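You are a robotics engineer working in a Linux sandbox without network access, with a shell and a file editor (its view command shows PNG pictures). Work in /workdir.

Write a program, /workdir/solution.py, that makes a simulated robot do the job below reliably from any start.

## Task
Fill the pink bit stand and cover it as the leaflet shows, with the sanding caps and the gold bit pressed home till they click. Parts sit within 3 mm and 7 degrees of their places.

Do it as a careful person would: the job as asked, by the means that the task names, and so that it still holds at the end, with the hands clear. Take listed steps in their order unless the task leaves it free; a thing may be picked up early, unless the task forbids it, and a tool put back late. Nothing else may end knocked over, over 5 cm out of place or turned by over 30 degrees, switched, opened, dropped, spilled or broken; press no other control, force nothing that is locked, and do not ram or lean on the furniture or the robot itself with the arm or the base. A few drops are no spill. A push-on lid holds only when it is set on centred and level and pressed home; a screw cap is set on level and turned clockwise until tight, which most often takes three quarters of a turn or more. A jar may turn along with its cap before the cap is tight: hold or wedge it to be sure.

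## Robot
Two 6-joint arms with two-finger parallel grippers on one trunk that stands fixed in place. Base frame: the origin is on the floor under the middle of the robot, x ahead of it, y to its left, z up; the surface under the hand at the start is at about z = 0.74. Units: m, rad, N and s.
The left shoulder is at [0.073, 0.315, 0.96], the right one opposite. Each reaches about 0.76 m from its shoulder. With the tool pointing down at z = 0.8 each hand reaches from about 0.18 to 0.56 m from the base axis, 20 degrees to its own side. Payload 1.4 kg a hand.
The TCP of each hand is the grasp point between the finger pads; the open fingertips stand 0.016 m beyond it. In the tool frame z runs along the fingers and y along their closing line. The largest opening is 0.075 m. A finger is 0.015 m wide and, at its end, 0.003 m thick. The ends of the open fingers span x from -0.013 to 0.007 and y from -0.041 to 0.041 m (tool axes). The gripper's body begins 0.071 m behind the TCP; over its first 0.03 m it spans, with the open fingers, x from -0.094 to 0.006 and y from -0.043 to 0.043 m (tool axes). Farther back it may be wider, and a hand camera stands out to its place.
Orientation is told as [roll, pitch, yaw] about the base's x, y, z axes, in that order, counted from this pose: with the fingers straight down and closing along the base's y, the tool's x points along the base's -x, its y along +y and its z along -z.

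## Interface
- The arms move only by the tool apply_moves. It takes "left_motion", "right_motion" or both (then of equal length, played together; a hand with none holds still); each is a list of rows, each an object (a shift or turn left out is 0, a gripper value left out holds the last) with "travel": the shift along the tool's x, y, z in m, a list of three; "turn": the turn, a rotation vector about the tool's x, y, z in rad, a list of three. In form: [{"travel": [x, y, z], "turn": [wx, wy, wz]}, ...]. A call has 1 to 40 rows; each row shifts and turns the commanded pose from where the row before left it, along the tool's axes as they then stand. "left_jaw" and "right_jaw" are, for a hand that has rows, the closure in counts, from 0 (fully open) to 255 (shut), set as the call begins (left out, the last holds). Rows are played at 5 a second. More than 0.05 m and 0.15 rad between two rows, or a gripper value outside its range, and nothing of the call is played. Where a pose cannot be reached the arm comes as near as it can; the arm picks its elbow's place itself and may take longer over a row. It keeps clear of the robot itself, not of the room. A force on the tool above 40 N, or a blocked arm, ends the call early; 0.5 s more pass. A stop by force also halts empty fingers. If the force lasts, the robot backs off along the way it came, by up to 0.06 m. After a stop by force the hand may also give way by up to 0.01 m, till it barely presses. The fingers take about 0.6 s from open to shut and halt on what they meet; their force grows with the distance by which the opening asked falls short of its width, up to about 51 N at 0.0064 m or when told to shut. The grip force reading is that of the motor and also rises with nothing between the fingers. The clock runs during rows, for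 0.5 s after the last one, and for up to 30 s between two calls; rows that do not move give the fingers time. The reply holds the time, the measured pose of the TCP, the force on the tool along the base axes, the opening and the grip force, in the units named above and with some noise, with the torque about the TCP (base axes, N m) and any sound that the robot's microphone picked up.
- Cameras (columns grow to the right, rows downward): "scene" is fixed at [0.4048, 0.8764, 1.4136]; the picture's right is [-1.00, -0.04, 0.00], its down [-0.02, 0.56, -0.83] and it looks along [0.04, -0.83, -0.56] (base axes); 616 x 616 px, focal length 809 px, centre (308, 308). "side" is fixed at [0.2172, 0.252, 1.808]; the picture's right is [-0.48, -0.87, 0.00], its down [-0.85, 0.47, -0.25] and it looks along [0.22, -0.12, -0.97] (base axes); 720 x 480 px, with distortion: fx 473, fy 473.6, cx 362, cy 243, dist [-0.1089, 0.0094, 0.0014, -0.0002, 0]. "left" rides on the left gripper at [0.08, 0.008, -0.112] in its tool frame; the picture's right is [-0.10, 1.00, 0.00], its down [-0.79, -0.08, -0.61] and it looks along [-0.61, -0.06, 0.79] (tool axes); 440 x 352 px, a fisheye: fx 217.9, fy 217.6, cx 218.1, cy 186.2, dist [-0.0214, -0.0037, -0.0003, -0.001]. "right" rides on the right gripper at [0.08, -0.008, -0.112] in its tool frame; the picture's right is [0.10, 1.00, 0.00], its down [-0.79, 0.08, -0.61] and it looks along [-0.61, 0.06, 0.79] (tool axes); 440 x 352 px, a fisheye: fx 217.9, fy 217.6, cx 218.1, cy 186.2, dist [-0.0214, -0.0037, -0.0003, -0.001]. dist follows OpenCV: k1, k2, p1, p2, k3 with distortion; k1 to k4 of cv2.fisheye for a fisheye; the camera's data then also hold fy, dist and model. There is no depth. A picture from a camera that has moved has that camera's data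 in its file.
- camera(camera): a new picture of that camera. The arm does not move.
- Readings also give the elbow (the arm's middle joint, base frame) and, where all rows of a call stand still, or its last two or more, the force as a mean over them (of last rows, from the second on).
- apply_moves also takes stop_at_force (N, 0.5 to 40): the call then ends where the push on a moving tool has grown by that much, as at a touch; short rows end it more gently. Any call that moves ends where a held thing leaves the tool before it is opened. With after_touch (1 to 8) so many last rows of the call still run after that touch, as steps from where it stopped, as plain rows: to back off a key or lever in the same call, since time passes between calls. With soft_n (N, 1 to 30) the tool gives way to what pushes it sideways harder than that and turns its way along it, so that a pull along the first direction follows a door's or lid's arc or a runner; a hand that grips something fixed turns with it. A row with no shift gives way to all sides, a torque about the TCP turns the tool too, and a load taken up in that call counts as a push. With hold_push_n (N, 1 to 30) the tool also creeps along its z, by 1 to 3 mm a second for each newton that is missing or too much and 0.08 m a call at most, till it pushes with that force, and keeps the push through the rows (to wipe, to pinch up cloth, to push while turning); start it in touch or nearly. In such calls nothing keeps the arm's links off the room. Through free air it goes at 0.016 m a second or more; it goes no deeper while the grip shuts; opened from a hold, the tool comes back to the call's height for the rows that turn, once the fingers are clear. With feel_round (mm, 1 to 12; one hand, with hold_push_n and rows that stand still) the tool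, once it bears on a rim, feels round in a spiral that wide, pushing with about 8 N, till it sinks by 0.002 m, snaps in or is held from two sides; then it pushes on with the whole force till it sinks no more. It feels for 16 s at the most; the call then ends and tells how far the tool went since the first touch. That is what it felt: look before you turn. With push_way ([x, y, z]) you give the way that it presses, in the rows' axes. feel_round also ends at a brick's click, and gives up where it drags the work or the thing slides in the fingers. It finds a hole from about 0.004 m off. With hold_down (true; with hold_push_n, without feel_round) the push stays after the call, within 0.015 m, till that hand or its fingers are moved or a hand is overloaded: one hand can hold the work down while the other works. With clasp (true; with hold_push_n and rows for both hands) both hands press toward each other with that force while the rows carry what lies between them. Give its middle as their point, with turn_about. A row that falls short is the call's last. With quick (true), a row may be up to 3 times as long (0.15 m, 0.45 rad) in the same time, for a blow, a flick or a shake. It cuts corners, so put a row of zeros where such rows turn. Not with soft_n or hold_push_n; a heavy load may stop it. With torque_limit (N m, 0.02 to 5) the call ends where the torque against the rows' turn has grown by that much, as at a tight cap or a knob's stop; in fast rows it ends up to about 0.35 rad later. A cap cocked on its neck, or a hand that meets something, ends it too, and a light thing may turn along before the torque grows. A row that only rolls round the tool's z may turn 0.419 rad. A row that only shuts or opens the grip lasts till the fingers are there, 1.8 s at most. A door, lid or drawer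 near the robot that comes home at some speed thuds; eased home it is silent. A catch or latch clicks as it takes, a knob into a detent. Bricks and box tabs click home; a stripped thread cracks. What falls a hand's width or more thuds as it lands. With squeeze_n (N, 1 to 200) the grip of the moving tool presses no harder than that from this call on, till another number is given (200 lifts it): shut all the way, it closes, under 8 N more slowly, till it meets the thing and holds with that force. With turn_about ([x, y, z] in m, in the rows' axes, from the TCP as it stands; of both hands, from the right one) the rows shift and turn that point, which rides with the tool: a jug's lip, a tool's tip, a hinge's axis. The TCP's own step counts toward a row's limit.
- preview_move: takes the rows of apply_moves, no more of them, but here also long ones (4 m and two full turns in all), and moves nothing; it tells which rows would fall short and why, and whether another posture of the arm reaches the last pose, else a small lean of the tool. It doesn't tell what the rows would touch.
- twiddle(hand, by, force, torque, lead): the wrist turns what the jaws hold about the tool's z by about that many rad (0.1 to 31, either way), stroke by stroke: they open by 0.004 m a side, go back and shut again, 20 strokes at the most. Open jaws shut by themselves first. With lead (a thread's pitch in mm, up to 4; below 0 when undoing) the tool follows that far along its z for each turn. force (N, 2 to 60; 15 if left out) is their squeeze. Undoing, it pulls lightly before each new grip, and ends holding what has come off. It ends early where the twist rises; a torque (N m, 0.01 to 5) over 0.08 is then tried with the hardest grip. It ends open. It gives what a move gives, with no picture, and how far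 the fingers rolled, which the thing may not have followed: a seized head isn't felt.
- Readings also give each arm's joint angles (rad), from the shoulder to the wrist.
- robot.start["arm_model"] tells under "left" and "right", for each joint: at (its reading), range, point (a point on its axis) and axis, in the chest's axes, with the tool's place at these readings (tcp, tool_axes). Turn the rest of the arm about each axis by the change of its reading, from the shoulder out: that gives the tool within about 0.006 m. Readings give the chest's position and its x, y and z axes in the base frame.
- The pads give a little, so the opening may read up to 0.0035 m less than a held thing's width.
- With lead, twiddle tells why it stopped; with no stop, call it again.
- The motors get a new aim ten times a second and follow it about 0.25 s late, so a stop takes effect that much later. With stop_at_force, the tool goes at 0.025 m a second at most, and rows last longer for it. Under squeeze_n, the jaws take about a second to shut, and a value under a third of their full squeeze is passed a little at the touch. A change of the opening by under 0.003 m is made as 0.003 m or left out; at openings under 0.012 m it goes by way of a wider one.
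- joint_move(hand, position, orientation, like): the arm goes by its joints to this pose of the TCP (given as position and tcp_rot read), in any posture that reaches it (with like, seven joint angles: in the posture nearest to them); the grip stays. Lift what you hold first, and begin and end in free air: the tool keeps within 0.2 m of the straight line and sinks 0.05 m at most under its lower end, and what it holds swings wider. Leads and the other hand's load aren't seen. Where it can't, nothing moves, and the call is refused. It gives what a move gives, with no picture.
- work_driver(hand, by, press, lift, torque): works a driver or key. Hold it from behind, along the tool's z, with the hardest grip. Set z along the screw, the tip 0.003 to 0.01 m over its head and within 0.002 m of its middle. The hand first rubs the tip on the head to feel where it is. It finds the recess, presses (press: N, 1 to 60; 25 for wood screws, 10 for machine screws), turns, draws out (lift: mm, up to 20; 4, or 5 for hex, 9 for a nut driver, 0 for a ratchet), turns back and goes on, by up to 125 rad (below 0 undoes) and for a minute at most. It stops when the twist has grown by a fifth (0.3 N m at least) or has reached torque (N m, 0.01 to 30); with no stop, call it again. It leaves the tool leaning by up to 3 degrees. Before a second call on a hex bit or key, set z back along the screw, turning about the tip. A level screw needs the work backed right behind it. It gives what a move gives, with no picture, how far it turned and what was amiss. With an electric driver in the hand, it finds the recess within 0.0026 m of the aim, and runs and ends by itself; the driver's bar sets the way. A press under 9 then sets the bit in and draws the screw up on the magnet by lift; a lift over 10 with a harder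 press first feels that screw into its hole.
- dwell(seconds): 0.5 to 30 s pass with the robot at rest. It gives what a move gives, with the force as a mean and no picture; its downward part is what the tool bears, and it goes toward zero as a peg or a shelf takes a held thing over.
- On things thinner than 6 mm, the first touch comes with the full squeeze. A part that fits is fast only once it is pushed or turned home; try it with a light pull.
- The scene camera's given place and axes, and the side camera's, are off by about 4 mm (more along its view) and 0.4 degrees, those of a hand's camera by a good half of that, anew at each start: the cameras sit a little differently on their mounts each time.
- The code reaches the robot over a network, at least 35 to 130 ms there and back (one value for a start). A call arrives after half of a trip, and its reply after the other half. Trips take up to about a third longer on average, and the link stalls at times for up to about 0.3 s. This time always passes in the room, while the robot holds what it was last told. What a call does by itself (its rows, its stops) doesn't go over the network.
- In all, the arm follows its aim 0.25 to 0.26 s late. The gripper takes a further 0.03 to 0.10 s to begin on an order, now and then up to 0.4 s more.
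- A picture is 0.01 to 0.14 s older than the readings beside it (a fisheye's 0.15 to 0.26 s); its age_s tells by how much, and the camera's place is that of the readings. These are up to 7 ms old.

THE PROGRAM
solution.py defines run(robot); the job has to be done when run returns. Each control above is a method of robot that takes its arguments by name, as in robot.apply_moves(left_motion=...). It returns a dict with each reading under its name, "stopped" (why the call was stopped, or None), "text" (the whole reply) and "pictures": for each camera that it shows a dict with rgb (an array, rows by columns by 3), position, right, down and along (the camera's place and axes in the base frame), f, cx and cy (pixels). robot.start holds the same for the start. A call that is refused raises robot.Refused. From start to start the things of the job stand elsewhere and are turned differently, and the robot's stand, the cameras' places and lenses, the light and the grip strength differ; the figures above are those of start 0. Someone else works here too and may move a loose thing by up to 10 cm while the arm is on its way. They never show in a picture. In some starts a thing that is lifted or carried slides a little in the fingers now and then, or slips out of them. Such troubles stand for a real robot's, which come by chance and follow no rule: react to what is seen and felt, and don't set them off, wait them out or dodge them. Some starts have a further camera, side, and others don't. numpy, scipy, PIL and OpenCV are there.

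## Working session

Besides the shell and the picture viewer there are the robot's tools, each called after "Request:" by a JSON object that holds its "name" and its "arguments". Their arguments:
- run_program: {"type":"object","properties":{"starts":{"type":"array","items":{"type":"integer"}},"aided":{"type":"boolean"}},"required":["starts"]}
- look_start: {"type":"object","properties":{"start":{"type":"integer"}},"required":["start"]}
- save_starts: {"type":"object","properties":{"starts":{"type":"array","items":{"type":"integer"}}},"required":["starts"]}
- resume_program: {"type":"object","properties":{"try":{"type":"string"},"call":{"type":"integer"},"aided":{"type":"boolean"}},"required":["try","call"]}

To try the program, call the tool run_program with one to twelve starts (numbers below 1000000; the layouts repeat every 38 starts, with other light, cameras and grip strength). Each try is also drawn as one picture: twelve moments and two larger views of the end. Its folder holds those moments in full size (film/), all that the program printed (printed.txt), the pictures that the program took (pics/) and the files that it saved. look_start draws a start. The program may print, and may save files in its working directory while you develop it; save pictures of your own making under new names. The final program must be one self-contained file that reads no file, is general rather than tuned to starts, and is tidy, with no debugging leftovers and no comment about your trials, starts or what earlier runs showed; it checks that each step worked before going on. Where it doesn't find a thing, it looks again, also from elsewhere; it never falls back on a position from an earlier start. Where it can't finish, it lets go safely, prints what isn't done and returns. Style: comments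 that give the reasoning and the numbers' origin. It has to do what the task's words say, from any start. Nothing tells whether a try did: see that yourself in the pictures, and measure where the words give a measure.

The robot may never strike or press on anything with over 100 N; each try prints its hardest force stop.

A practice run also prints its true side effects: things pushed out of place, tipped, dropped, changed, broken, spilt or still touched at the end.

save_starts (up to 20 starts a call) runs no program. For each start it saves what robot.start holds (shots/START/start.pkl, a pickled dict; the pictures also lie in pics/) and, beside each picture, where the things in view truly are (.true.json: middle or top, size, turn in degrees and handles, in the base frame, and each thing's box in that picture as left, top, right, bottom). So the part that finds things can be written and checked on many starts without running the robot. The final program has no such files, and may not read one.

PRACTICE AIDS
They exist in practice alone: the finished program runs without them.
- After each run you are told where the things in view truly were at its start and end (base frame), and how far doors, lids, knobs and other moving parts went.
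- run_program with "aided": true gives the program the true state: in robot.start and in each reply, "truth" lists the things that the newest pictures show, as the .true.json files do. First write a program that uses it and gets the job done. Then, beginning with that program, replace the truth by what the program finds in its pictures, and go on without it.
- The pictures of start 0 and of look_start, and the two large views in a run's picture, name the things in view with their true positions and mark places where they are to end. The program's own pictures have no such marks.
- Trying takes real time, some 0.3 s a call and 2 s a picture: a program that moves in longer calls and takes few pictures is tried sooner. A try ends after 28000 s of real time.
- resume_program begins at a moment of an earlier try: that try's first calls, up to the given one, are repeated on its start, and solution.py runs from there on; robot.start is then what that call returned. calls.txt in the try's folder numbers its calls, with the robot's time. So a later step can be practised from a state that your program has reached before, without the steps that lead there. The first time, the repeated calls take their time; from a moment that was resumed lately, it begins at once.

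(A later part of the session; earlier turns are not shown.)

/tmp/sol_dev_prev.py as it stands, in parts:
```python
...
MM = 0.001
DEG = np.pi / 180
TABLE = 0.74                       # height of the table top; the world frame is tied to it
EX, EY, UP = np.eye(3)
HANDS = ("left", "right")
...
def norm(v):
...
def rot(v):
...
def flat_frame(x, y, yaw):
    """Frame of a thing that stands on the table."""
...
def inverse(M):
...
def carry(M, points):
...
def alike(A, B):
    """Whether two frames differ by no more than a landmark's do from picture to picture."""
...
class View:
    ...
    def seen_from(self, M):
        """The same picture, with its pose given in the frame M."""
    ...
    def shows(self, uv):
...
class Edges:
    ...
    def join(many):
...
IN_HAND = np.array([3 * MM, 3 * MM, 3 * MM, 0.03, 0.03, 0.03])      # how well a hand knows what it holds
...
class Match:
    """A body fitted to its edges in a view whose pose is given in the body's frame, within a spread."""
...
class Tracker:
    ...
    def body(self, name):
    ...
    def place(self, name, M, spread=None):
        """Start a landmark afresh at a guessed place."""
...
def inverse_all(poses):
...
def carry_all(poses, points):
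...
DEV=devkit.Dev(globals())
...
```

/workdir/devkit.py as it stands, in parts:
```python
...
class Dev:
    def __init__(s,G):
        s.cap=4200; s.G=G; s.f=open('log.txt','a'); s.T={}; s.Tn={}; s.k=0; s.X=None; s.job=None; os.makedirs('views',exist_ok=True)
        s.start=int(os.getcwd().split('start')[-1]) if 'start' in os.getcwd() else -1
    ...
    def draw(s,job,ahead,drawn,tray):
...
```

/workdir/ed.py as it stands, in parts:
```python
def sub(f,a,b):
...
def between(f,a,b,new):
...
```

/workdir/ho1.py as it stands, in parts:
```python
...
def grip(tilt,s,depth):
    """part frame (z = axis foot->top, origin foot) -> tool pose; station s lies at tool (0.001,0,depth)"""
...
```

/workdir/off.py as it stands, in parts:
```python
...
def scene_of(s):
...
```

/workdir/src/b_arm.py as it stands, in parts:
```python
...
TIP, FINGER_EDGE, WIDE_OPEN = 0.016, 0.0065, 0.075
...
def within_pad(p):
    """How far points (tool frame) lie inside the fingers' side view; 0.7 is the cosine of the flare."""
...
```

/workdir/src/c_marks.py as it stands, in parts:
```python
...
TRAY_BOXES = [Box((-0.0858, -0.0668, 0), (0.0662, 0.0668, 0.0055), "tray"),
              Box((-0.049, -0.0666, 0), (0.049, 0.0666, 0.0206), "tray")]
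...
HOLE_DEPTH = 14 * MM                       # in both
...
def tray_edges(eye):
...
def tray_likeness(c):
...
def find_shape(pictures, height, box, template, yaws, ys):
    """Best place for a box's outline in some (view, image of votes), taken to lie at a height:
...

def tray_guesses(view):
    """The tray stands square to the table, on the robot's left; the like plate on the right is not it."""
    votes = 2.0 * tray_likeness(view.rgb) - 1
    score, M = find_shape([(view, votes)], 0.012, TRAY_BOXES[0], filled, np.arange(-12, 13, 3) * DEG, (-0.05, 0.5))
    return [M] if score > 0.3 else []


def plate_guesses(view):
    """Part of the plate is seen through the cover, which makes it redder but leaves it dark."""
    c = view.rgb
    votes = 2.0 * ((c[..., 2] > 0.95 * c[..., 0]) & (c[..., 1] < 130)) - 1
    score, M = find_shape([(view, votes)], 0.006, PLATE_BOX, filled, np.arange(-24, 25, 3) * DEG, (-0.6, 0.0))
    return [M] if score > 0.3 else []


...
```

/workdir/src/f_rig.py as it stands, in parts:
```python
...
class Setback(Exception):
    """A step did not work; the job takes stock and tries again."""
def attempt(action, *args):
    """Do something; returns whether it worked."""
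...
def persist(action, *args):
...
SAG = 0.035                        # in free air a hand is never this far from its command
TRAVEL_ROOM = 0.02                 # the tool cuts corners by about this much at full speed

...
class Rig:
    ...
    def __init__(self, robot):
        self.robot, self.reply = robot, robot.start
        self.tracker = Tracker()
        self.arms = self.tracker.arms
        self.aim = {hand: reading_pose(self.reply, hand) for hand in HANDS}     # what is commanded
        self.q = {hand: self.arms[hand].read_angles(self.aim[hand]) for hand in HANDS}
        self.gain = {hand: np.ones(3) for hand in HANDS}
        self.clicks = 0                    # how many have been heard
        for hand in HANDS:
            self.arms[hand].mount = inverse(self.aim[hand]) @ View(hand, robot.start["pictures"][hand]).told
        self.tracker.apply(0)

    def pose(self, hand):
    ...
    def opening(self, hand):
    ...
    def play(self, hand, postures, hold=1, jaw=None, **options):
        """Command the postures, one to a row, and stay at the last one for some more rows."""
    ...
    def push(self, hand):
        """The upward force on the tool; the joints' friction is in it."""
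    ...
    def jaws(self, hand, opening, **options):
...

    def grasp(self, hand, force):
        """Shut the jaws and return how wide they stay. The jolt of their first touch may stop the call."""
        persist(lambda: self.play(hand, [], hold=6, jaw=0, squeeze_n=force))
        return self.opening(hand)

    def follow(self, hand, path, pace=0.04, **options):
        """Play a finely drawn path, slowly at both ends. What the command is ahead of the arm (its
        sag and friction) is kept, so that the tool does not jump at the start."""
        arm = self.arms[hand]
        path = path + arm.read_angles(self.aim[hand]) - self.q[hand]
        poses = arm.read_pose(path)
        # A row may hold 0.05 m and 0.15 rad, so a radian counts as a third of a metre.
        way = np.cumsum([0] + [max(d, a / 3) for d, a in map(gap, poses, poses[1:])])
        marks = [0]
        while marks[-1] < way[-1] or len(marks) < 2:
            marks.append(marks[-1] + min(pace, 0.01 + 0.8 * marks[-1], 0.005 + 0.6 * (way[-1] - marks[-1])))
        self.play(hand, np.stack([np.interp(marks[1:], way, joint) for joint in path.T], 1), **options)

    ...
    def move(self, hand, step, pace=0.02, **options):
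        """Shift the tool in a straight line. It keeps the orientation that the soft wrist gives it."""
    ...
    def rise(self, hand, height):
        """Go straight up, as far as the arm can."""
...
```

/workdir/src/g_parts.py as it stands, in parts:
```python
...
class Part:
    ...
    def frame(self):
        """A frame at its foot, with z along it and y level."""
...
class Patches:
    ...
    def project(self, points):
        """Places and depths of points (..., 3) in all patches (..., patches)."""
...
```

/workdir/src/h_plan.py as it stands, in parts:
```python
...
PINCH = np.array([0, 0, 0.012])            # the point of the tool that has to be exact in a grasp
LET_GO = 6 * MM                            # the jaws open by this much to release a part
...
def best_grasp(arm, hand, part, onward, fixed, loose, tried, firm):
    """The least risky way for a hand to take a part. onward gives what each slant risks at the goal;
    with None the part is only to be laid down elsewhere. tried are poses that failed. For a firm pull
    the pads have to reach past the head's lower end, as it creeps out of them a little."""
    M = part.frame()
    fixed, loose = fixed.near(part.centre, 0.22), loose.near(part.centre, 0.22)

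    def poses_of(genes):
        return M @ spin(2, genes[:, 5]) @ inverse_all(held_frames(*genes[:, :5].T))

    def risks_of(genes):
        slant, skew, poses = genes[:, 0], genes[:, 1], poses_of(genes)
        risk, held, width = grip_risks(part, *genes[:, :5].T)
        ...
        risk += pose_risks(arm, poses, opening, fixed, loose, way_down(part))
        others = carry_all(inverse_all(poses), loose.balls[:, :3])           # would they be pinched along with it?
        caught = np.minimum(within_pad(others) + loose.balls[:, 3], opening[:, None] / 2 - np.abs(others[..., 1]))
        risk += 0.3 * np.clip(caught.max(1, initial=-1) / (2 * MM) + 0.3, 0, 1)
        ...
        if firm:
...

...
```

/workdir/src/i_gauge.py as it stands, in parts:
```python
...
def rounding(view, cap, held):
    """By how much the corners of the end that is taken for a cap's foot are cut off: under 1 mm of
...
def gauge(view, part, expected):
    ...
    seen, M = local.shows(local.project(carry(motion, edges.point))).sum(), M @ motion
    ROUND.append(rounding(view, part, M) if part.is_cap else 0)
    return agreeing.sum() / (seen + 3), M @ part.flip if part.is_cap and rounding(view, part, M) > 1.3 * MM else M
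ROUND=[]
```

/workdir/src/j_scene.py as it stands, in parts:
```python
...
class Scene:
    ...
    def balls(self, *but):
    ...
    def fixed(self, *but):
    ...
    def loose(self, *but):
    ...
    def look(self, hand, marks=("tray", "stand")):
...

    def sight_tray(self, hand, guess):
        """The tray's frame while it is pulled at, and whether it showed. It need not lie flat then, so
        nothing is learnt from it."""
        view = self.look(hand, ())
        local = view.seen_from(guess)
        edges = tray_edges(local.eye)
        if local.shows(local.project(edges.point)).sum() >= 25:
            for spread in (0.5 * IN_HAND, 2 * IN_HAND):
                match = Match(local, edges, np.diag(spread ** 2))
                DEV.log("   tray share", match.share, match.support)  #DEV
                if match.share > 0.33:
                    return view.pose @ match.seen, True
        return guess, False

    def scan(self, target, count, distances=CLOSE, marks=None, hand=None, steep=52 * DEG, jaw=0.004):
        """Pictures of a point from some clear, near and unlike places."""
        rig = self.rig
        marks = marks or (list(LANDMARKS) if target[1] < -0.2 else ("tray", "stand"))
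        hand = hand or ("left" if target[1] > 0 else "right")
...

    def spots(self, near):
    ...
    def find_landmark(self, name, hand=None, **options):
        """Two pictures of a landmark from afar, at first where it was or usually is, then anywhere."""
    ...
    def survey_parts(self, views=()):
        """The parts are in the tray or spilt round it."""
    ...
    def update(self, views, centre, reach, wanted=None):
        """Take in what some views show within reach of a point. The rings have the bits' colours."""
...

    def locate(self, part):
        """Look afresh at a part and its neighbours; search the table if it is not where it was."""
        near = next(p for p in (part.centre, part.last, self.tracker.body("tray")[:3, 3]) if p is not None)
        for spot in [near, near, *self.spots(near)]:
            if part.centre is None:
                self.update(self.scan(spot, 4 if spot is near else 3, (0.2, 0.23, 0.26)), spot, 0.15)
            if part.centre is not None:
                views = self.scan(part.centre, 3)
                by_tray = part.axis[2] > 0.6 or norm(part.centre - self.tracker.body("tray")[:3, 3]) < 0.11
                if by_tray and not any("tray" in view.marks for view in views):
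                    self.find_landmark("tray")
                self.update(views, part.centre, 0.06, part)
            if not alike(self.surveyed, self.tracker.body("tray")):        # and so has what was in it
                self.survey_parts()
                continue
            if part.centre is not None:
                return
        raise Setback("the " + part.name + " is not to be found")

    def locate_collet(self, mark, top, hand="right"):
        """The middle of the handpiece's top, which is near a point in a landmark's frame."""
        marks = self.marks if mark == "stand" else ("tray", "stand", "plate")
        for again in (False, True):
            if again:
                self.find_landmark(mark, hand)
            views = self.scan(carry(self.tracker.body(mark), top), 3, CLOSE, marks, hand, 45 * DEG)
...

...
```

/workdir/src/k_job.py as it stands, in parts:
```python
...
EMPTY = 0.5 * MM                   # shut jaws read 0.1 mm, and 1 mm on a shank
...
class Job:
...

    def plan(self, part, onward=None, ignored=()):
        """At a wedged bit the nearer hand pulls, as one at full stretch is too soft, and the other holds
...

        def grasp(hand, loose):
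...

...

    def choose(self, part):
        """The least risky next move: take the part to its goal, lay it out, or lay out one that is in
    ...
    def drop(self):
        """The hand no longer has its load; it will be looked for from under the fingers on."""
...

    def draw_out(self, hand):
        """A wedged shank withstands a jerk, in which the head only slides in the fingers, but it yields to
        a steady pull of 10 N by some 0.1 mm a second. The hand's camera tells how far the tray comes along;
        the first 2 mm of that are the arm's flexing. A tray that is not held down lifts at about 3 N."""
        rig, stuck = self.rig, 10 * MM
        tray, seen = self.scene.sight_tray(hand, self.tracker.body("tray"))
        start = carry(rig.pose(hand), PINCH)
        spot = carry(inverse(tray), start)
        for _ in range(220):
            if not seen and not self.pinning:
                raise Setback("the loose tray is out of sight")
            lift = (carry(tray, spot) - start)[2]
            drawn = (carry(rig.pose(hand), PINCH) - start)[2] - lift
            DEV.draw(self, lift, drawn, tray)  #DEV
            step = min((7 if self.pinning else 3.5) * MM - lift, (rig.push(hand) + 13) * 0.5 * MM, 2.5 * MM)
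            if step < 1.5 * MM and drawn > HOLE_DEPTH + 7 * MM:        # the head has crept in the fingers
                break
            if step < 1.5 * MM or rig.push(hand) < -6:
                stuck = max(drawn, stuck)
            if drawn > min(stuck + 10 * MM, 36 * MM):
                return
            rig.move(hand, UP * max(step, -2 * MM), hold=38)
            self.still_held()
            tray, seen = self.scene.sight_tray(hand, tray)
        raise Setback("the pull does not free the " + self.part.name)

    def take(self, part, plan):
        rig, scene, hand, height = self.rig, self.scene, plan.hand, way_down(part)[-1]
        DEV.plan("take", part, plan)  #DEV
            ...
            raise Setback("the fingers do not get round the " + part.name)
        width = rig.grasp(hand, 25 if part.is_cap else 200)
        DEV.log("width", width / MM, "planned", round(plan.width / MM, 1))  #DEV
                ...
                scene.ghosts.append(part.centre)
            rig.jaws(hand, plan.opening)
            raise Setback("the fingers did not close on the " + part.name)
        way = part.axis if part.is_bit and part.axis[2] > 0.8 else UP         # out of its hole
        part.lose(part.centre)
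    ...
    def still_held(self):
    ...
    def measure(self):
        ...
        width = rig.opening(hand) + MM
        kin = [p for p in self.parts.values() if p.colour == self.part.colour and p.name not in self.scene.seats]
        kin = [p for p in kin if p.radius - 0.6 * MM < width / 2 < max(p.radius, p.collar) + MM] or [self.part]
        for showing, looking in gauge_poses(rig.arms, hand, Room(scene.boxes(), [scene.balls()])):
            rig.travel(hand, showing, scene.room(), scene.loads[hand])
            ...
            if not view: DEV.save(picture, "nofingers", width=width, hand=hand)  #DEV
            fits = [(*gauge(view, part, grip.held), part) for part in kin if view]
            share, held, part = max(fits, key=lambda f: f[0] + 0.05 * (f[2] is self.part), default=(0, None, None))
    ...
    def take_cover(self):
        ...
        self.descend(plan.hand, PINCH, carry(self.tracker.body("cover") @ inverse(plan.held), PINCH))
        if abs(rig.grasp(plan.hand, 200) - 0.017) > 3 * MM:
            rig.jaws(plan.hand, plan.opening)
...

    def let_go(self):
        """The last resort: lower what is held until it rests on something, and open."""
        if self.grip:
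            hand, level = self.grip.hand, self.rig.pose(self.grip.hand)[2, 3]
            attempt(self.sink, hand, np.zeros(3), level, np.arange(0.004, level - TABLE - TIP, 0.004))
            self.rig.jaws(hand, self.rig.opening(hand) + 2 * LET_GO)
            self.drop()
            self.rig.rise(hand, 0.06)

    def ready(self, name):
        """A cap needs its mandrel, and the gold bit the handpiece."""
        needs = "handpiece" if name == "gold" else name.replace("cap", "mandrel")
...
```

```bash
cd /workdir; grep -n "def alike" -A8 src/*.py; grep -n "def flat_frame" -A4 src/*.py;  grep -n "def bearing" -A5 src/*.py; grep -n "EMPTY" src/*.py; sed -n 200,340p src/g_parts.py
```

```text
src/a_base.py:107:def alike(A, B):
src/a_base.py-108-    """Whether two frames differ by no more than a landmark's do from picture to picture."""
src/a_base.py-109-    distance, turn = gap(A, B)
src/a_base.py-110-    return distance < 6 * MM and turn < 4 * DEG
src/a_base.py-111-
src/a_base.py-112-
src/a_base.py-113-def circle(n):
src/a_base.py-114-    a = (np.arange(n) + 0.5) * 2 * np.pi / n
src/a_base.py-115-    return np.stack([np.cos(a), np.sin(a), 0 * a], 1)
src/a_base.py:70:def flat_frame(x, y, yaw):
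src/a_base.py-71-    """Frame of a thing that stands on the table."""
src/a_base.py-72-    return frame(rot(UP * yaw), (x, y, TABLE))
src/a_base.py-73-
src/a_base.py-74-
src/e_room.py:31:def bearing(hand, point):
src/e_room.py-32-    """Azimuth of a point from a hand's shoulder."""
src/e_room.py-33-    d = point - SHOULDER[hand]
src/e_room.py-34-    return np.arctan2(d[1], d[0])
src/e_room.py-35-
src/e_room.py-36-
src/k_job.py:10:EMPTY = 0.5 * MM                   # shut jaws read 0.1 mm, and 1 mm on a shank
src/k_job.py:200:        if not EMPTY < width < plan.width + 4.4 * MM:          # the next size is 3 mm wider
src/k_job.py:201:            if width <= EMPTY:
src/k_job.py:219:        if self.rig.opening(self.grip.hand) < EMPTY:
src/k_job.py:237:        if rig.grasp(grip.hand, 25) > EMPTY:
src/k_job.py:561:        if self.grip and rig.opening(self.grip.hand) < EMPTY:
        self.boxes = [box for box in boxes if box.distance(point) < 0.08]
        self.balls = balls[norm(balls[:, :3] - point) < 0.05]
        found = []
        for view in views:
            if not view.shows(view.project(point + 8 * MM * np.r_[np.eye(3), -np.eye(3)])).any():
                continue
            sight, distance = unit(point - view.eye), norm(point - view.eye)
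            axes = np.array([*across(sight), sight])
            plane = point + steps[None, :, None] * axes[0] + steps[:, None, None] * axes[1]
            uv = view.project(plane)
            depth, behind = backdrop(self.boxes, view.eye, plane)
            depth *= distance * view.shows(uv)
            worth = np.mean(depth[near, near] > distance - 3 * MM) * min(0.17 / distance, 1.2) ** 2
            found.append((worth, view, axes, distance, uv, depth, behind))
        found = [f for f in sorted(found, key=lambda f: -f[0])[:most] if f[0] > 0.02]
        self.views = [f[1] for f in found]
        self.axes = np.reshape([f[2] for f in found], (-1, 3, 3))
        self.eyes = np.reshape([view.eye for view in self.views], (-1, 3))
        distance = np.array([f[3] for f in found])
        self.focal, self.weight = distance / self.PITCH, np.minimum(0.17 / distance, 1.2) ** 2
        self.origin = self.HALF + 1j * (self.HALF + len(steps) * np.arange(len(found)))
        if found:
            rgb = np.concatenate([f[1].read(f[4], how=cv2.INTER_CUBIC) for f in found]).clip(0)
            depth = np.concatenate([f[5] for f in found]).astype(np.float32)
            behind = {name: np.concatenate([f[6][name] for f in found]) for name in behind}
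            chances = colour_chances(cv2.GaussianBlur(rgb, (0, 0), 0.6), behind)
            # Another part's colour may lie in front of this one, so it tells less against it.
            own = chances[..., COLOURS.index(colour)]
            evidence = 1.3 * own - 0.3 - 0.7 * chances[..., :BACKGROUNDS].sum(-1)
            self.head = np.dstack([cv2.GaussianBlur(evidence.astype(np.float32), (0, 0), 0.8), depth])
            self.shank, self.wall = np.dstack([np.log(rgb + 20), depth]), behind["wall"].astype(np.float32)

    def project(self, points):
        """Places and depths of points (..., 3) in all patches (..., patches)."""
        c = np.einsum("vij,...j->...vi", self.axes, points) - np.einsum("vij,vj->vi", self.axes, self.eyes)
        return self.origin + self.focal * (c[..., 0] + 1j * c[..., 1]) / c[..., 2], c[..., 2]

    def read(self, image, places):
        uv = np.ascontiguousarray(places, np.complex64).view(np.float32).reshape(len(places), -1, 2)
        return cv2.remap(image, uv, None, cv2.INTER_LINEAR).reshape(places.shape + (-1,))

    def judge(self, part, centres, axes):
        """For each pose: the head's contrast summed over the views, the shank's (for a cap: its
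        mouth's), and how much of the head's outline is in sight."""
        at, depth = self.project(centres)
        run = self.project(centres + MM * axes)[0] - at + 1e-9
        scale = self.focal / depth
        sine, along = np.minimum(np.abs(run) / (MM * scale), 1), scale * run / np.abs(run)
        table = part.outlines[np.round(np.arcsin(sine) / (np.pi / 2) * (OUTLINE_STEPS - 1)).astype(int)]
        rim, normal = (table[:, :, k] * along[..., None].astype(np.complex64) for k in (0, 1))
        offsets = np.array([-2.2, -0.8, 0.8, 2.2], np.float32) * np.float32(MM)
        got = self.read(self.head, (at[..., None] + rim)[..., None] + normal[..., None] * offsets)
        shows = got[..., 1:3, 1] > depth[..., None, None] - 0.6 * part.radius
        shows = shows[..., 0] & shows[..., 1]
        cosine = np.sqrt(1 - sine * sine)
        near = np.where(np.sum(axes[:, None] * (centres[:, None] - self.eyes), -1) > 0, -1, 1)      # the eye's end
        contrast = got[..., 0] @ np.array([0.2, 0.3, -0.3, -0.2], np.float32)
        if part.collar:              # where it hides the head, its own rim counts, which may be of any shade
            hub = ((SHANK + MM - part.middle) * sine)[..., None]
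            spoke = table[:, :, 0] - hub
            within = np.hypot(spoke.real / (cosine[..., None] + 0.1), spoke.imag) / part.collar + 1e-6
            got = self.read(self.shank, at[..., None, None] + along[..., None, None] *
                            (hub[..., None] + (spoke / within)[..., None] * (0.8, 1.2)))
            edge = np.tanh(np.abs(got[..., 0, :3] - got[..., 1, :3]) @ np.ones(3, np.float32) / 0.6)
            contrast = np.where((within < 1) & (near[..., None] < 0), 0.6 * edge, contrast)
        contrast = (contrast - 0.3) * shows
        head, visible = contrast.mean(2) @ self.weight, shows.mean(2) @ self.weight

        if part.is_cap:              # the open end has a dark hollow, and the closed one has none
            end = at + near * part.middle * sine * along
            spots = 0.5 * part.radius * np.r_[0, np.exp(1j * np.arange(6) * np.pi / 3)]
            spots = end[..., None] + (spots.real * cosine[..., None] + 1j * spots.imag) * along[..., None]
            wall = (at - near * 0.5 * part.radius * cosine * along)[..., None] + 0.5j * part.radius * along[..., None] * [-1, 0, 1]
            got, body = self.read(self.shank, spots), self.read(self.shank, wall)[..., :3].mean((-1, -2))
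            hollow = np.clip((body - np.sort(got[..., :3].mean(-1), -1)[..., 1] - 0.35) / 0.3, -1, 1)
            shows = (got[..., 0, 3] > depth - part.length) * (cosine > 0.4) * (sine > 0.3)
            return head, 0.12 * (-near * hollow * shows) @ self.weight, visible

        # A shank mirrors the room and has no colour of its own: it is a line unlike both its sides.
        # It ends at the foot, which tells it from the long lines that edges and shadows make.
        heights = np.r_[-8, -4, 2:23:4] * MM - part.middle
        place, deep = self.project(centres[:, None] + heights[:, None] * axes[:, None])
        got = self.read(self.shank, place[..., None] + 1j * along[:, None, :, None] * np.array([-2.4, 0, 2.4]) * MM)
        sides = [np.abs(got[..., 1, :3] - got[..., k, :3]) @ np.ones(3, np.float32) / 3 for k in (0, 2)]
        shows = (got[..., 1, 3] > deep - MM) & (got[..., 0, 3] > 0) & (got[..., 2, 3] > 0)
        darker = got[..., 1, 1] < np.minimum(got[..., 0, 1], got[..., 2, 1])
        shows &= ~(darker & (self.read(self.wall, place)[..., 0] > 0.5))       # a low wall is a dark line, too
        shows &= np.abs(heights)[:, None] * sine[:, None] > -table[:, None, :, 0].real.min(-1) + 1.5 * MM
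        line = (np.tanh(np.minimum(*sides) / 0.2) - np.r_[0, 0, [0.35] * 6][:, None]) * np.r_[-1, -1, [1.3] * 6][:, None]
        return head, ((line * shows).mean(1) * sine) @ self.weight, visible


def unrest(part, centres, axes, boxes, balls):
    """What speaks against poses of a part at rest: it is sunk into the table, a box or another part,
    it floats, or it is neither flat nor upright. An upright bit's shank may be in a hole."""
    level = unit(cross(axes, UP + 1e-6 * EX))
    points = centres[:, None] + part.skin @ np.stack([cross(axes, level), level, axes], 1)
    clear = np.min([points[..., 2] - TABLE] + [box.distance(points) for box in boxes], 0)
    shank = ~part.skin[:, :2].any(1)
    in_hole = (axes[:, 2] > 0.9) & np.any(shank & (clear < -2 * MM), 1)
    gap = np.where(in_hole[:, None] & shank, points[..., 2] - (TABLE + TRAY_TOP - HOLE_DEPTH), clear).min(1)
    lean = np.arccos(np.clip(np.abs(axes[:, 2]), 0, 1))
    askew = np.minimum(np.minimum(lean, np.pi / 2 - lean) / (15 * DEG), 1)
    beads = centres[:, None] + part.beads[:, :1] * axes[:, None]
    overlap = part.beads[:, 1:] + balls[:, 3] - norm(beads[:, :, None] - balls[:, :3])
    return (np.maximum(-gap - MM, 0) / (20 * MM) + np.clip(overlap.max((1, 2), initial=0) / (25 * MM) - 0.03, 0, 0.2)
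            + np.interp(gap / MM, (1, 6, 16, 40), (0, 0.08, 0.08, 0.3)) + 0.03 * askew
            + (axes[:, 2] < -0.8) * (0.02 if part.is_cap else 0.04) - 0.06 * in_hole)


class Fit:
    """The best pose of a part in some patches, found by breeding: the best poses of each round have
    children that differ from them by less and less."""

    def __init__(self, part, patches, centre, axis, shift, turn):
        self.centre, self.axis = centre, axis
        self.score, self.quality, self.line, self.visible, self.merit = -1, 0, 0, 0, 0
        if not patches.views:
            return
        wide, total = turn > 0.5, patches.weight.sum()
        centres, axes = np.array([centre]), np.array([axis])
        rounds = 11 if wide else 7
        for k, (ds, dt) in enumerate(zip(np.geomspace(shift, 0.12 * MM, rounds), np.geomspace(turn, 0.012, rounds))):
            n = (900 if k == 0 else 360) if wide else 200
            parent = np.arange(n) % len(centres)
            size = RANDOM.uniform(0.3, 1.3, (n, 1))
            new = unit(axes[parent] + size * dt * RANDOM.normal(size=(n, 3)))
            if wide and k == 0:
                new[::2] = unit(new[::2] * (1, 1, 0.05))
            if wide and k < 7:                           # a head alone hardly tells its ends apart
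                new[RANDOM.random(n) < 0.3] *= -1
            centres = np.r_[centres, centres[parent] + size * ds * RANDOM.normal(size=(n, 3))]
            axes = np.r_[axes, new]
            head, line, visible = patches.judge(part, centres, axes)
            score = (head + 0.6 * line) / total - unrest(part, centres, axes, patches.boxes, patches.balls)
            best = np.argsort(-score)[:max((40 if wide else 24) - 4 * k, 6)]
            centres, axes = centres[best], axes[best]
        i = best[0]
        self.centre, self.axis, self.score, self.visible = centres[0], axes[0], score[i], visible[i]
        self.quality, self.line = head[i] / (visible[i] + 0.1) + 0.3, line[i] / total
        self.merit = self.score * total / (0.7 * visible[i] + 0.3 * total + 0.05) + 0.3
```

```bash
cd /workdir; cat > /tmp/e1.py <<'E'
from ed import *
sub('i_gauge.py','    ROUND.append(rounding(view, part, M) if part.is_cap else 0)\n','')
sub('i_gauge.py','\nROUND=[]','')
# own balls are not neighbours
sub('h_plan.py','''    fixed, loose = fixed.near(part.centre, 0.22), loose.near(part.centre, 0.22)

    def poses_of(genes):
        return M @''','''    fixed, loose = fixed.near(part.centre, 0.22), loose.near(part.centre, 0.22)
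    neighbours = loose.balls[norm(loose.balls[:, None] - part.balls()).min(1) > 0]

    def poses_of(genes):
        return M @''')
sub('h_plan.py','''        others = carry_all(inverse_all(poses), loose.balls[:, :3])           # would they be pinched along with it?
        caught = np.minimum(within_pad(others) + loose.balls[:, 3], opening''','''        others = carry_all(inverse_all(poses), neighbours[:, :3])            # would they be pinched along with it?
        caught = np.minimum(within_pad(others) + neighbours[:, 3], opening''')
# grasp
between('f_rig.py','    def grasp(self, hand, force):','    def follow(','''    def grasp(self, hand, force):
        """Shut the jaws and return how wide they stay. They first close slowly, which gives the soft arm
        time to centre itself on the thing; even so the jolt of their touch may stop the call."""
        for squeeze, rows in ((6, 9), (force, 5)):
            persist(lambda: self.play(hand, [], hold=rows, jaw=0, squeeze_n=squeeze))
            DEV.log("  shut", squeeze, self.opening(hand) / MM, self.reply[hand + "_grip_force"], self.reply[hand + "_contact_force"], "t", self.reply["time_s"])  #DEV
        self.squeeze[hand] = force
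        return self.opening(hand)

    def empty(self, hand):
        """Shut jaws read 0.1 mm at their full squeeze and up to 1.1 mm at a light one; on a shank 1 mm."""
        return self.opening(hand) < (0.5 * MM if self.squeeze[hand] == FIRM else 2 * MM)

''')
sub('f_rig.py','''        self.clicks = 0  ''','''        self.squeeze = dict.fromkeys(HANDS, FIRM)
        self.clicks = 0  ''')
sub('f_rig.py','''TRAVEL_ROOM = 0.02 ''','''FIRM, GENTLE = 200, 25             # squeezes in N: no limit, and what a thin cap bears
TRAVEL_ROOM = 0.02 ''')
sub('k_job.py','EMPTY = 0.5 * MM                   # shut jaws read 0.1 mm, and 1 mm on a shank\n','')
sub('k_job.py','''        if self.rig.opening(self.grip.hand) < EMPTY:
            raise''','''        if self.rig.empty(self.grip.hand):
            raise''')
sub('k_job.py','''        if rig.grasp(grip.hand, 25) > EMPTY:
''','''        rig.grasp(grip.hand, FIRM)
        if not rig.empty(grip.hand):
''')
sub('k_job.py','if self.grip and rig.opening(self.grip.hand) < EMPTY:','if self.grip and rig.empty(self.grip.hand):')
sub('k_job.py','rig.grasp(plan.hand, 200)','rig.grasp(plan.hand, FIRM)')
between('k_job.py','        width = rig.grasp(hand, 25 if','        way = part.axis if part.is_bit','''        width = rig.grasp(hand, GENTLE if part.is_cap else FIRM)
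        DEV.log("width", width / MM, "planned", round(plan.width / MM, 1))  #DEV
        # It may be another size than it was taken for, or have turned in the fingers. The pads give by 2 mm.
        sizes = np.ravel([(plan.width, 2 * p.radius, 2 * p.collar, p.length) for p in self.kin(part)])
        if rig.empty(hand) or not (np.abs(width - sizes + 0.2 * MM).min() < 2 * MM or part.is_bit and width < plan.width):
            scene.ghosts.append(part.centre)
            rig.jaws(hand, max(plan.opening, width + LET_GO))
            raise Setback("the fingers did not close on the " + part.name)
''')
sub('k_job.py','''            rig.jaws(hand, plan.opening)
            self.drop()
            raise Setback("the " + part.name + " has to be taken anew")''','''            self.let_go()
            raise Setback("the " + part.name + " has to be taken anew")''')
sub('k_job.py','''    def plan(self, part, onward=None''','''    def kin(self, part):
        """The parts that are still to be placed and differ from this one only by their size."""
        return [p for p in self.parts.values() if p.colour == part.colour and p.name not in self.scene.seats]

    def plan(self, part, onward=None''')
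between('k_job.py','        kin = [p for p in self.parts.values() if p.colour == self.part.colour','        for showing, looking','''        kin = [p for p in self.kin(self.part) if p.radius - 0.6 * MM < width / 2 < max(p.radius, p.collar) + MM]
''')
sub('k_job.py','for part in kin if view]','for part in kin or [self.part] if view]')
between('k_job.py','    def draw_out(self, hand):','    def take(self','''    def draw_out(self, hand):
        """A wedged shank withstands a jerk, in which the head only slides in the fingers, but it yields to
        a steady pull of 10 N by some 0.1 mm a second. The hand's camera tells how far the tray comes along;
        the first 2 mm of that are the arm's flexing. A tray that is not held down lifts at about 3 N.
        The head may creep in the fingers all the same, so the bit counts as free only when the hand has
        drawn the lengths of both head and hole, and the tray is seen to stay behind."""
        rig, tray = self.rig, self.tracker.body("tray")
        start, spot, lift = carry(rig.pose(hand), PINCH), None, 0
        pace = max(2.5 / len(self.tried[self.part.name]), 0.9) * MM        # each new try is more patient
        for _ in range(220):
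            seen = self.scene.sight_tray(hand, tray)
            if seen is not None:
                tray, spot = seen, carry(inverse(seen), start) if spot is None else spot
                lift = (carry(tray, spot) - start)[2]
            drawn = (carry(rig.pose(hand), PINCH) - start)[2] - lift
            DEV.draw(self, lift, drawn, tray)  #DEV
            if seen is not None and drawn > 40 * MM:
                return
            if seen is None and (drawn > 60 * MM or not self.pinning):
                raise Setback("the tray is out of sight")
            allowed = min((7 if self.pinning else 3.5) * MM - lift, (rig.push(hand) + 13) * 0.5 * MM)
            if allowed < 1.5 * MM and drawn > HOLE_DEPTH + 10 * MM:        # the head has crept too far
                break
            rig.move(hand, UP * np.clip(allowed, -2 * MM, pace), hold=38)
            self.still_held()
        raise Setback("the pull does not free the " + self.part.name)

''')
between('k_job.py','    def let_go(self):','    def ready(','''    def let_go(self):
        """The last resort: lower what is held until it rests on something, and open."""
        if self.grip:
            hand, level = self.grip.hand, self.rig.pose(self.grip.hand)[2, 3]
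            if not self.rig.empty(hand):
                attempt(self.sink, hand, np.zeros(3), level, np.arange(1, max((level - TABLE - TIP) / 0.004, 2)) * 0.004)
            self.rig.jaws(hand, max(self.grip.opening, self.rig.opening(hand) + LET_GO))
            self.drop()
            self.rig.rise(hand, 0.06)

''')
between('j_scene.py','    def sight_tray(self','    def scan(self','''    def sight_tray(self, hand, guess):
        """The tray's frame while a bit in it is pulled at, or None. It may spin about that bit, and it
        need not lie flat, so the arm learns nothing from it."""
        view, pivot = self.look(hand, ()), carry(self.rig.pose(hand), PINCH)
        share, tray = 0.33, None
        for turn in sorted(np.arange(-48, 49, 6) * DEG, key=abs):
            local = view.seen_from(frame(rot(UP * turn), pivot) @ frame(None, -pivot) @ guess)
            edges = tray_edges(local.eye)
            if share < 0.5 and local.shows(local.project(edges.point)).sum() >= 25:
                match = Match(local, edges, np.diag(IN_HAND ** 2))
                if match.share > share:
                    share, tray = match.share, view.pose @ match.seen
        DEV.log("   tray share", share)  #DEV
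        if tray is not None and not alike(tray, self.tracker.body("tray")):
            self.tracker.place("tray", flat_frame(*tray[:2, 3], np.arctan2(tray[1, 0], tray[0, 0])))
        return tray

''')
between('c_marks.py','def tray_guesses(view):','def plate_guesses','''def tray_guesses(view):
    """The tray stands on the robot's left; the like plate on the right is not it. It begins square to the
    table. Its footprint is nearly a square too, so each range of turns gets a guess of its own."""
    pictures = [(view, 2.0 * tray_likeness(view.rgb) - 1)]
    found = [find_shape(pictures, 0.012, TRAY_BOXES[0], filled, np.arange(turn - 20, turn + 21, 4) * DEG, (-0.05, 0.5))
             for turn in (0, -44, 44)]
    return [M for score, M in found if score > max(0.3, max(score for score, _ in found) - 0.1)]


''')
between('j_scene.py','    def locate(self, part):','    def locate_collet','''    def locate(self, part):
        """Look afresh at a part and its neighbours; search the table if it is not where it was."""
        self.follow_tray()
        near = next(p for p in (part.centre, part.last, self.tracker.body("tray")[:3, 3]) if p is not None)
        for spot in [near, near, *self.spots(near)]:
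            if part.centre is None:
                self.update(self.scan(spot, 4 if spot is near else 3, (0.2, 0.23, 0.26)), spot, 0.15)
            if part.centre is not None:
                views = self.scan(part.centre, 3)
                by_tray = part.axis[2] > 0.6 or norm(part.centre - self.tracker.body("tray")[:3, 3]) < 0.11
                if by_tray and not any("tray" in view.marks for view in views):
                    self.find_landmark("tray")
                self.update(views, part.centre, 0.06, part)
            if not self.follow_tray() and part.centre is not None:
                return
        raise Setback("the " + part.name + " is not to be found")

    def follow_tray(self):
        """If the tray has moved, so has what was in and round it. Returns whether that was so."""
        moved = not alike(self.surveyed, self.tracker.body("tray"))
        if moved:
            self.survey_parts()
        return moved

''')
E
python /tmp/e1.py && python smoke.py; grep -n "def sink" -A14 src/k_job.py; OMP_NUM_THREADS=1 python t_g2.py 2>&1 | tail -5
```

```text
277:    def sink(self, hand, origin, level, depths):
278-        """Lower a point of the tool to depths under a level, stage by stage, until it is stopped: it then
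279-        lags behind the command, by about a millimetre for 2.5 N. Returns the depth reached and the lag."""
280-        rig = self.rig
281-        free, asked = rig.push(hand), level - carry(rig.pose(hand), origin)[2]
282-        for depth in depths:
283-            rig.move(hand, -UP * (depth - asked), 0.004)
284-            asked, reached = depth, level - carry(rig.pose(hand), origin)[2]
285-            if asked - reached > (1.3 * MM if rig.push(hand) > free + 4.5 else 4 * MM):
286-                break
287-        return reached, asked - reached
288-
289-    def watch_goal(self):
290-        """A picture of the holding hand; returns whether it tells where the goal is. The handpiece
291-        leans anew whenever it is touched, so its collet is sighted itself."""
045_start25:262 small cap 0.71->0.71 moved 14.7 179 shift [-10.3   0.   -5.9] swing -152
045_start3:33 orange 0.28->0.28 moved 0.0 0 shift [11.  -0.  -7.4] swing 9
045_start3:34 orange 0.31->0.31 moved 0.0 0 shift [14.8  0.  -5.4] swing 39
045_start3:35 orange 0.22->0.22 moved 0.0 0 shift [14.5  0.   3. ] swing 29
045_start6:210 medium cap 0.80->0.83 moved 0.5 8 shift [-0.9 -0.   2.4] swing 0
```

```bash
cd /workdir; for r in $(ls -d runs/0[34]*_start*); do [ -f $r/log.txt ] && awk -v r=$r '/^=====/{c=$0} /^take|^lay|^cover plan/{t=substr($0,1,30)} /^draw/{t=t"D"} /<<.*(left the tool|thud)|slipped/{print r, c, "|", substr(t,1,34), "|", substr($0,1,70)}' $r/log.txt; done | awk '{k=$1; n[k]++; if(n[k]<=2)print}' | cut -c6-175 | tail -50
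```

```text
032_start1 ===== blue 1 t 80.4 | take blue left risk 0.02 slant |    << 60 ['heard: thud, thud', 'stopped in row 7 (left hand): the held
032_start1 ===== blue 1 t 80.4 | take blue left risk 0.02 slant | !!!!! SETBACK it slipped out of the fingers
032_start11 ===== blue 1 t 87.3 | take blue left risk 0.01 slant |    << 54 ['heard: thud, thud, thud', 'stopped in row 11 (left hand): t
032_start7 ===== gold 5 t 1957.8 | take gold left risk 0.10 slant |    << 1184 ['stopped in row 3 (left hand): the held thing left the too
035_start5  | take purple left risk 0.04 sla |    << 58 ['stopped in row 33 (left hand): the held thing left the tool
035_start81  | take purple left risk 0.05 sla |    << 62 ['stopped in row 2 (left hand): the held thing left the tool;
036_start5  | take purple left risk 0.06 sla |    << 86 ['stopped in row 7 (left hand): the held thing left the tool;
038_start0 ===== orange 0 t 85.2 | take orange left risk 0.01 slaDDDD |    << 95 ['stopped in row 38 (left hand): the held thing left the tool
038_start12 ===== green 0 t 90.7 | take green left risk 0.01 slanDDDD |    << 65 ['stopped in row 2 (left hand): the held thing left the tool;
038_start12 ===== green 2 t 1537.4 | take green left risk 0.01 slan |    << 457 ['heard: thud'] None
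038_start6 ===== yellow 1 t 620.3 | take yellow left risk 0.03 sla |    << 308 ['heard: thud, thud, thud'] None
039_start0 ===== orange 0 t 89.1 | take orange left risk 0.01 slaDDDD |    << 88 ['stopped in row 1 (left hand): the held thing left the tool;
039_start0 ===== orange 2 t 290.4 | take orange left risk 0.03 slaDDDD |    << 191 ['stopped in row 38 (left hand): the held thing left the too
041_start0 ===== cover 1 t 1811.8 | cover plan right 0.06 [0.27, 0 |    << 1029 ['stopped in row 7 (right hand): the held thing left the to
041_start12 ===== green 2 t 150.1 | take green left risk 0.34 slanD |    << 97 ['stopped in row 8 (left hand): the held thing left the tool;
041_start12 ===== green 4 t 606.3 | take green left risk 0.02 slan |    << 325 ['heard: thud', 'stopped in row 13 (left hand): the held thi
044_start12 ===== green 2 t 523.3 | take green left risk 0.01 slanDDDD |    << 231 ['stopped in row 9 (left hand): the held thing left the tool
044_start12 ===== pink 3 t 3872.1 | take pink right risk 0.14 slan |    << 1404 ['heard: thud'] None
044_start28 ===== cover 1 t 2105.9 | cover plan right 0.04 [0.15, 0 |    << 1051 ['stopped in row 7 (right hand): the held thing left the to
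044_start3 ===== orange 1 t 86.9 | take orange left risk 0.01 slaDDD |    << 78 ['stopped in row 23 (left hand): the held thing left the tool
044_start3 ===== orange 2 t 305.7 | take orange left risk 0.02 slaDDDD |    << 199 ['stopped in row 3 (left hand): the held thing left the tool
044_start35 ===== blue 1 t 81.2 | take blue left risk 0.01 slantDD |    << 82 ['stopped in row 9 (left hand): the held thing left the tool;
044_start35 ===== blue 4 t 650.5 | take blue left risk 0.02 slantDDDD |    << 405 ['stopped in row 7 (left hand): the held thing left the tool
045_start12 ===== green 1 t 79.3 | take green left risk 0.32 slanDDDD |    << 101 ['stopped in row 8 (left hand): the held thing left the tool
045_start12 ===== orange 1 t 270.8 | take green left risk 0.32 slanDDDD |    << 117 ['heard: thud, thud, thud'] None
045_start19 ===== blue 1 t 82.0 | take blue left risk 0.31 slant |    << 56 ['heard: thud, thud', 'stopped in row 8 (left hand): the held
045_start23 ===== medium mandrel 2 t 896.9 | take medium mandrel left risk  |    << 534 ['stopped in row 6 (left hand): the held thing left the tool
045_start24 ===== large mandrel 2 t 997.5 | take large mandrel left risk 0 |    << 588 ['stopped in row 6 (left hand): the held thing left the tool
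045_start24 ===== large mandrel 3 t 1069.3 | take large mandrel left risk 0 |    << 677 ['heard: thud, thud, thud'] None
045_start25 ===== small cap 4 t 1584.3 | take small cap right risk 0.39 |    << 1023 ['heard: thud'] None
045_start25 ===== small cap 4 t 1584.3 | take small cap right risk 0.39 |    << 1026 ['heard: thud'] None
045_start3 ===== orange 1 t 83.3 | take orange left risk 0.31 slaDDDD |    << 93 ['heard: thud'] None
045_start3 ===== orange 1 t 83.3 | lay orange left risk 0.15 slan |    << 109 ['heard: thud, thud'] None
```

```bash
cd /workdir; for r in 041_start0 044_start28; do awk '/===== cover 1/{p=1} /===== handp/{p=0} p' runs/$r/log.txt | grep -v "^  \[v" | cut -c1-170; done; awk '/===== medium mandrel 2/{p=1} /===== large/{if(p&&n++)p=0} p' runs/045_start23/log.txt | grep -v "^  \[v" | cut -c1-140 | head -20;  awk '/===== blue 1/{p=1} /===== blue 3/{p=0} p' runs/045_start19/log.txt | grep -v "^  \[v" | cut -c1-140 | head -20
```

```text
===== cover 1 t 1811.8
  cover found [514.7, -265.9, 746.7] err [-1.8 -1.7  1.2] yaw -0.2 tilt 0.2/0
cover plan right 0.06 [0.27, 0.32, -0.91] y in cover [-0.64, 0.77, 0.0]
  cover hover [515.1, -265.8, 746.8] err [-1.3 -1.6  1.3] yaw -0.1 tilt 0.1/0
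width 18.8
   << 1029 ['stopped in row 7 (right hand): the held thing left the tool; the commanded pose is now the measured one'] stopped in row 7 (right hand): the held thing left 
!!!!! SETBACK the right arm stopped: stopped in row 7 (right hand): the held thing left the tool; the commanded pose is now the measured one
===== cover 2 t 1849.2
  cover found [512.0, -263.0, 746.9] err [-1.5 -0.8  1.4] yaw -0.1 tilt 0.2/0
cover plan right 0.06 [0.19, 0.38, -0.91] y in cover [-0.64, 0.77, 0.0]
  cover hover [512.1, -262.9, 746.8] err [-1.4 -0.8  1.3] yaw -0.1 tilt 0.2/0
width 19.0
  cover watch [['cover', 'stand']] [511.3, -263.7, 851.7] err [-1.7 -1.4  1.2] yaw -0.1 tilt 0.6/1
  cover watch [['cover']] [417.1, 89.3, 830.1] err [-1.1 -1.5 -0.5] yaw -0.8 tilt 0.8/1
  cover watch [['cover', 'stand']] [420.2, 87.8, 807.8] err [-1.3 -0.4 -0.7] yaw 0.2 tilt 0.4/0
  cover watch [['cover', 'stand'], ['cover', 'stand']] [419.5, 88.9, 764.2] err [-1.2 -0.7 -2.3] yaw -0.1 tilt 0.3/0
  cover watch [['cover'], ['cover']] [419.3, 87.3, 749.3] err [-1.3 -0.8 -2.2] yaw -0.2 tilt 0.6/1
cover depth 10.85 2.15 [0.7 1.6]
  cover end [['cover', 'stand'], ['cover'], ['cover']][0.9 1. ] [418.9, 87.4, 749.0] err [-1.7 -1.1 -0.5] yaw -0.2 tilt 0.1/0
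===== cover 1 t 2105.9
  cover found [423.6, -313.0, 744.9] err [1.  0.7 0.3] yaw 0.3 tilt 3.0/3
cover plan right 0.04 [0.15, 0.14, -0.98] y in cover [-0.64, 0.77, 0.0]
  cover hover [423.5, -313.1, 745.0] err [1.  0.6 0.4] yaw 0.3 tilt 3.1/3
   << 1051 ['stopped in row 7 (right hand): the held thing left the tool; the commanded pose is now the measured one'] stopped in row 7 (right hand): the held thing left 
!!!!! SETBACK the right arm stopped: stopped in row 7 (right hand): the held thing left the tool; the commanded pose is now the measured one
===== cover 2 t 2139.5
  cover found [418.8, -316.2, 745.0] err [1.3 0.4 0.4] yaw 0.2 tilt 3.0/3
cover plan right 0.05 [0.14, 0.14, -0.98] y in cover [-0.64, 0.77, 0.0]
  cover hover [418.8, -316.3, 745.0] err [1.4 0.3 0.5] yaw 0.3 tilt 3.1/3
  cover watch [['cover']] [418.4, -315.8, 852.1] err [ 0.1 -0.3 -0.4] yaw 0.1 tilt 2.8/2
  cover watch [['cover']] [436.3, -51.6, 829.0] err [-1.   1.  -1.5] yaw 0.6 tilt 0.4/0
  cover watch [['cover']] [436.1, -52.7, 808.6] err [-1.2  0.4 -1.9] yaw 0.6 tilt 0.3/1
  cover watch [['cover'], ['cover']] [435.1, -53.1, 765.3] err [-1.2  0.1 -2.2] yaw 0.2 tilt 0.6/0
  cover watch [['cover'], ['cover']] [435.0, -53.6, 759.8] err [-1.1 -0.4 -1.7] yaw 0.6 tilt 0.5/0
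cover depth 0.42 2.58 [ 2.  11.8]
  cover watch [['cover'], ['cover', 'stand']] [436.8, -52.1, 765.3] err [-1.6 -0.  -2.2] yaw 0.3 tilt 0.2/0
  cover watch [['cover'], ['cover']] [436.2, -52.2, 759.4] err [-2.2 -0.3 -3.1] yaw 0.6 tilt 0.1/0
cover depth 1.03 4.97 [ 1.1 11.3]
  cover watch [['cover'], ['cover']] [435.2, -53.9, 765.4] err [-2.  -0.1 -1.1] yaw 0.4 tilt 0.1/0
  cover watch [['cover'], ['cover']] [436.4, -53.4, 748.1] err [-0.9  0.4 -2.4] yaw 0.2 tilt 0.3/0
cover depth 11.86 1.14 [0.7 0.1]
  cover end [['cover', 'stand'], ['cover', 'stand'], []][0.9 0.3] [436.8, -53.5, 748.5] err [-0.5  0.5 -1. ] yaw 0.2 tilt 0.1/0
===== medium mandrel 2 t 896.9
  fit medium mandrel m0.77 [322, 414, 745] [0.52, 0.86, -0.03] err [-3.4 -1.5 -0.8] tilt 94
options [(np.float64(0.39), 'medium mandrel', True), (np.float64(0.45), 'medium mandrel', False)]
take medium mandrel left risk 0.39 slant 55 w 9.4 open 25 z [-0.31, -0.5, -0.81] foot [27.4  0.  32.6] h [1.2]
recheck 0.62 1.0 [ 0.4 -0.8  0. ] ['tray']
miss [ 0.4 -0.2 -0.3] push 1.3
width 10.9 planned 9.4
   << 534 ['stopped in row 6 (left hand): the held thing left the tool; the commanded pose is now the measured one'] stopped in row 6 (left 
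!!!!! SETBACK the left arm stopped: stopped in row 6 (left hand): the held thing left the tool; the commanded pose is now the measured one
===== large mandrel 1 t 931.6
  fit large mandrel m0.46 [532, 258, 750] [-0.02, -0.06, -1.0] err [-2.3  1.5 -1.8] tilt 178
options [(inf, 'large mandrel', True), (np.float64(0.43), 'large mandrel', False)]
take large mandrel left risk 0.33 slant -125 w 2.4 open 20 z [0.63, -0.55, -0.55] foot [-8.1  0.   2.9] h [12.8]
recheck 0.27 1.0 [-1.2 -0.4  0. ] ['tray']
miss [-0.2 -0.1  0.1] push 1.1
width 1.0 planned 2.4
lay large mandrel left risk 0.09 slant -125 w 2.4 open 8 z [-0.28, 0.49, -0.82] foot [-8.1  0.   2.9] h [1.5]
===== blue 1 t 82.0
  fit blue m0.80 [520, 238, 781] [0.0, 0.0, 1.0] err [-1.   1.6 -0.2] tilt 0
options [(np.float64(0.31), 'blue', True), (np.float64(0.41), 'blue', False), (np.float64(1.0), 'white', False)]
take blue left risk 0.31 slant 15 w 12.0 open 31 z [0.24, 0.08, -0.97] foot [ 6.7  0.  39.2] h [27.8]
recheck 0.64 1.0 [-0.4 -0.4  0. ] ['tray']
miss [-0.3  0.6 -0.2] push 0.9
width 10.7 planned 12.0
  gauge blue 0.93 foot shift [-0.1  0.   0.3] swing -1
goal risk 0.0 slant 14
   << 56 ['heard: thud, thud', 'stopped in row 8 (left hand): the held thing left the tool; the commanded pose is now the measured one'] sto
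!!!!! SETBACK the left arm stopped: stopped in row 8 (left hand): the held thing left the tool; the commanded pose is now the measured one
===== orange 1 t 143.0
  fit orange m0.88 [583, 174, 746] [-0.19, 0.98, -0.01] err [-0.1  1.1  0.3] tilt 90
options [(np.float64(0.41), 'orange', True), (np.float64(0.44), 'orange', False)]
take orange left risk 0.41 slant 60 w 12.0 open 25 z [0.01, -0.52, -0.85] foot [25.3  0.  28.3] h [1.1]
recheck 0.56 1.0 [0.4 0.4 0. ] ['stand', 'tray']
miss [0.  0.2 0.4] push -2.7
width 10.9 planned 12.0
  gauge orange 0.93 foot shift [-1.5 -0.   2.7] swing -1
goal risk 0.0 slant 59
```

```bash
cd /workdir; sed -i 's/s.cap=4200/s.cap=3900/' devkit.py; cat > t_plan.py <<'E'
from off import *
for s in map(int,sys.argv[1:]):
    job,T=scene_of(s); out=[]
    for n in ('orange','yellow','small mandrel','medium cap','red'):
        p=job.parts[n]
        if p.centre is None: continue
        t=time.time()
        try: q,plan,g=job.choose(p); out.append(f'{n}:{q.name if q is not p else ""} {plan.risk:.2f} {"G" if g else "L"}{"W" if plan.wedged else ""} {time.time()-t:.1f}s')
        except Setback as e: out.append(f'{n}: {e}')
    print(s,' | '.join(out))
E
OMP_NUM_THREADS=1 python t_plan.py 3 12 26 31 33 34; python build.py dev
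```

```text
3 orange: 0.06 LW 4.3s | yellow: 0.21 L 1.5s | small mandrel: 0.05 G 1.3s | medium cap: 0.05 G 0.8s | red: 0.01 L 1.7s
12 orange: 0.12 L 0.7s | yellow: 0.01 G 0.6s | small mandrel: 0.02 G 0.5s | medium cap: 0.02 G 0.5s | red: 0.01 G 0.9s
26 orange: 0.10 L 2.6s | yellow: 0.16 L 1.6s | small mandrel: 0.05 G 1.1s | medium cap: 0.03 L 1.0s | red: 0.01 L 1.5s
31 orange: 0.03 L 2.4s | yellow: 0.12 L 1.6s | small mandrel: 0.05 G 1.8s | medium cap: 0.08 G 0.9s | red: 0.10 L 1.9s
33 orange: 0.00 L 1.6s | yellow: 0.12 L 0.6s | small mandrel: 0.02 L 1.9s | medium cap: 0.02 L 1.5s | red: 0.01 L 1.4s
34 orange: 0.07 G 0.5s | yellow: 0.02 G 1.2s | small mandrel: 0.02 G 1.1s | medium cap: 0.09 L 1.4s | red: 0.01 L 1.3s
2939 lines
```

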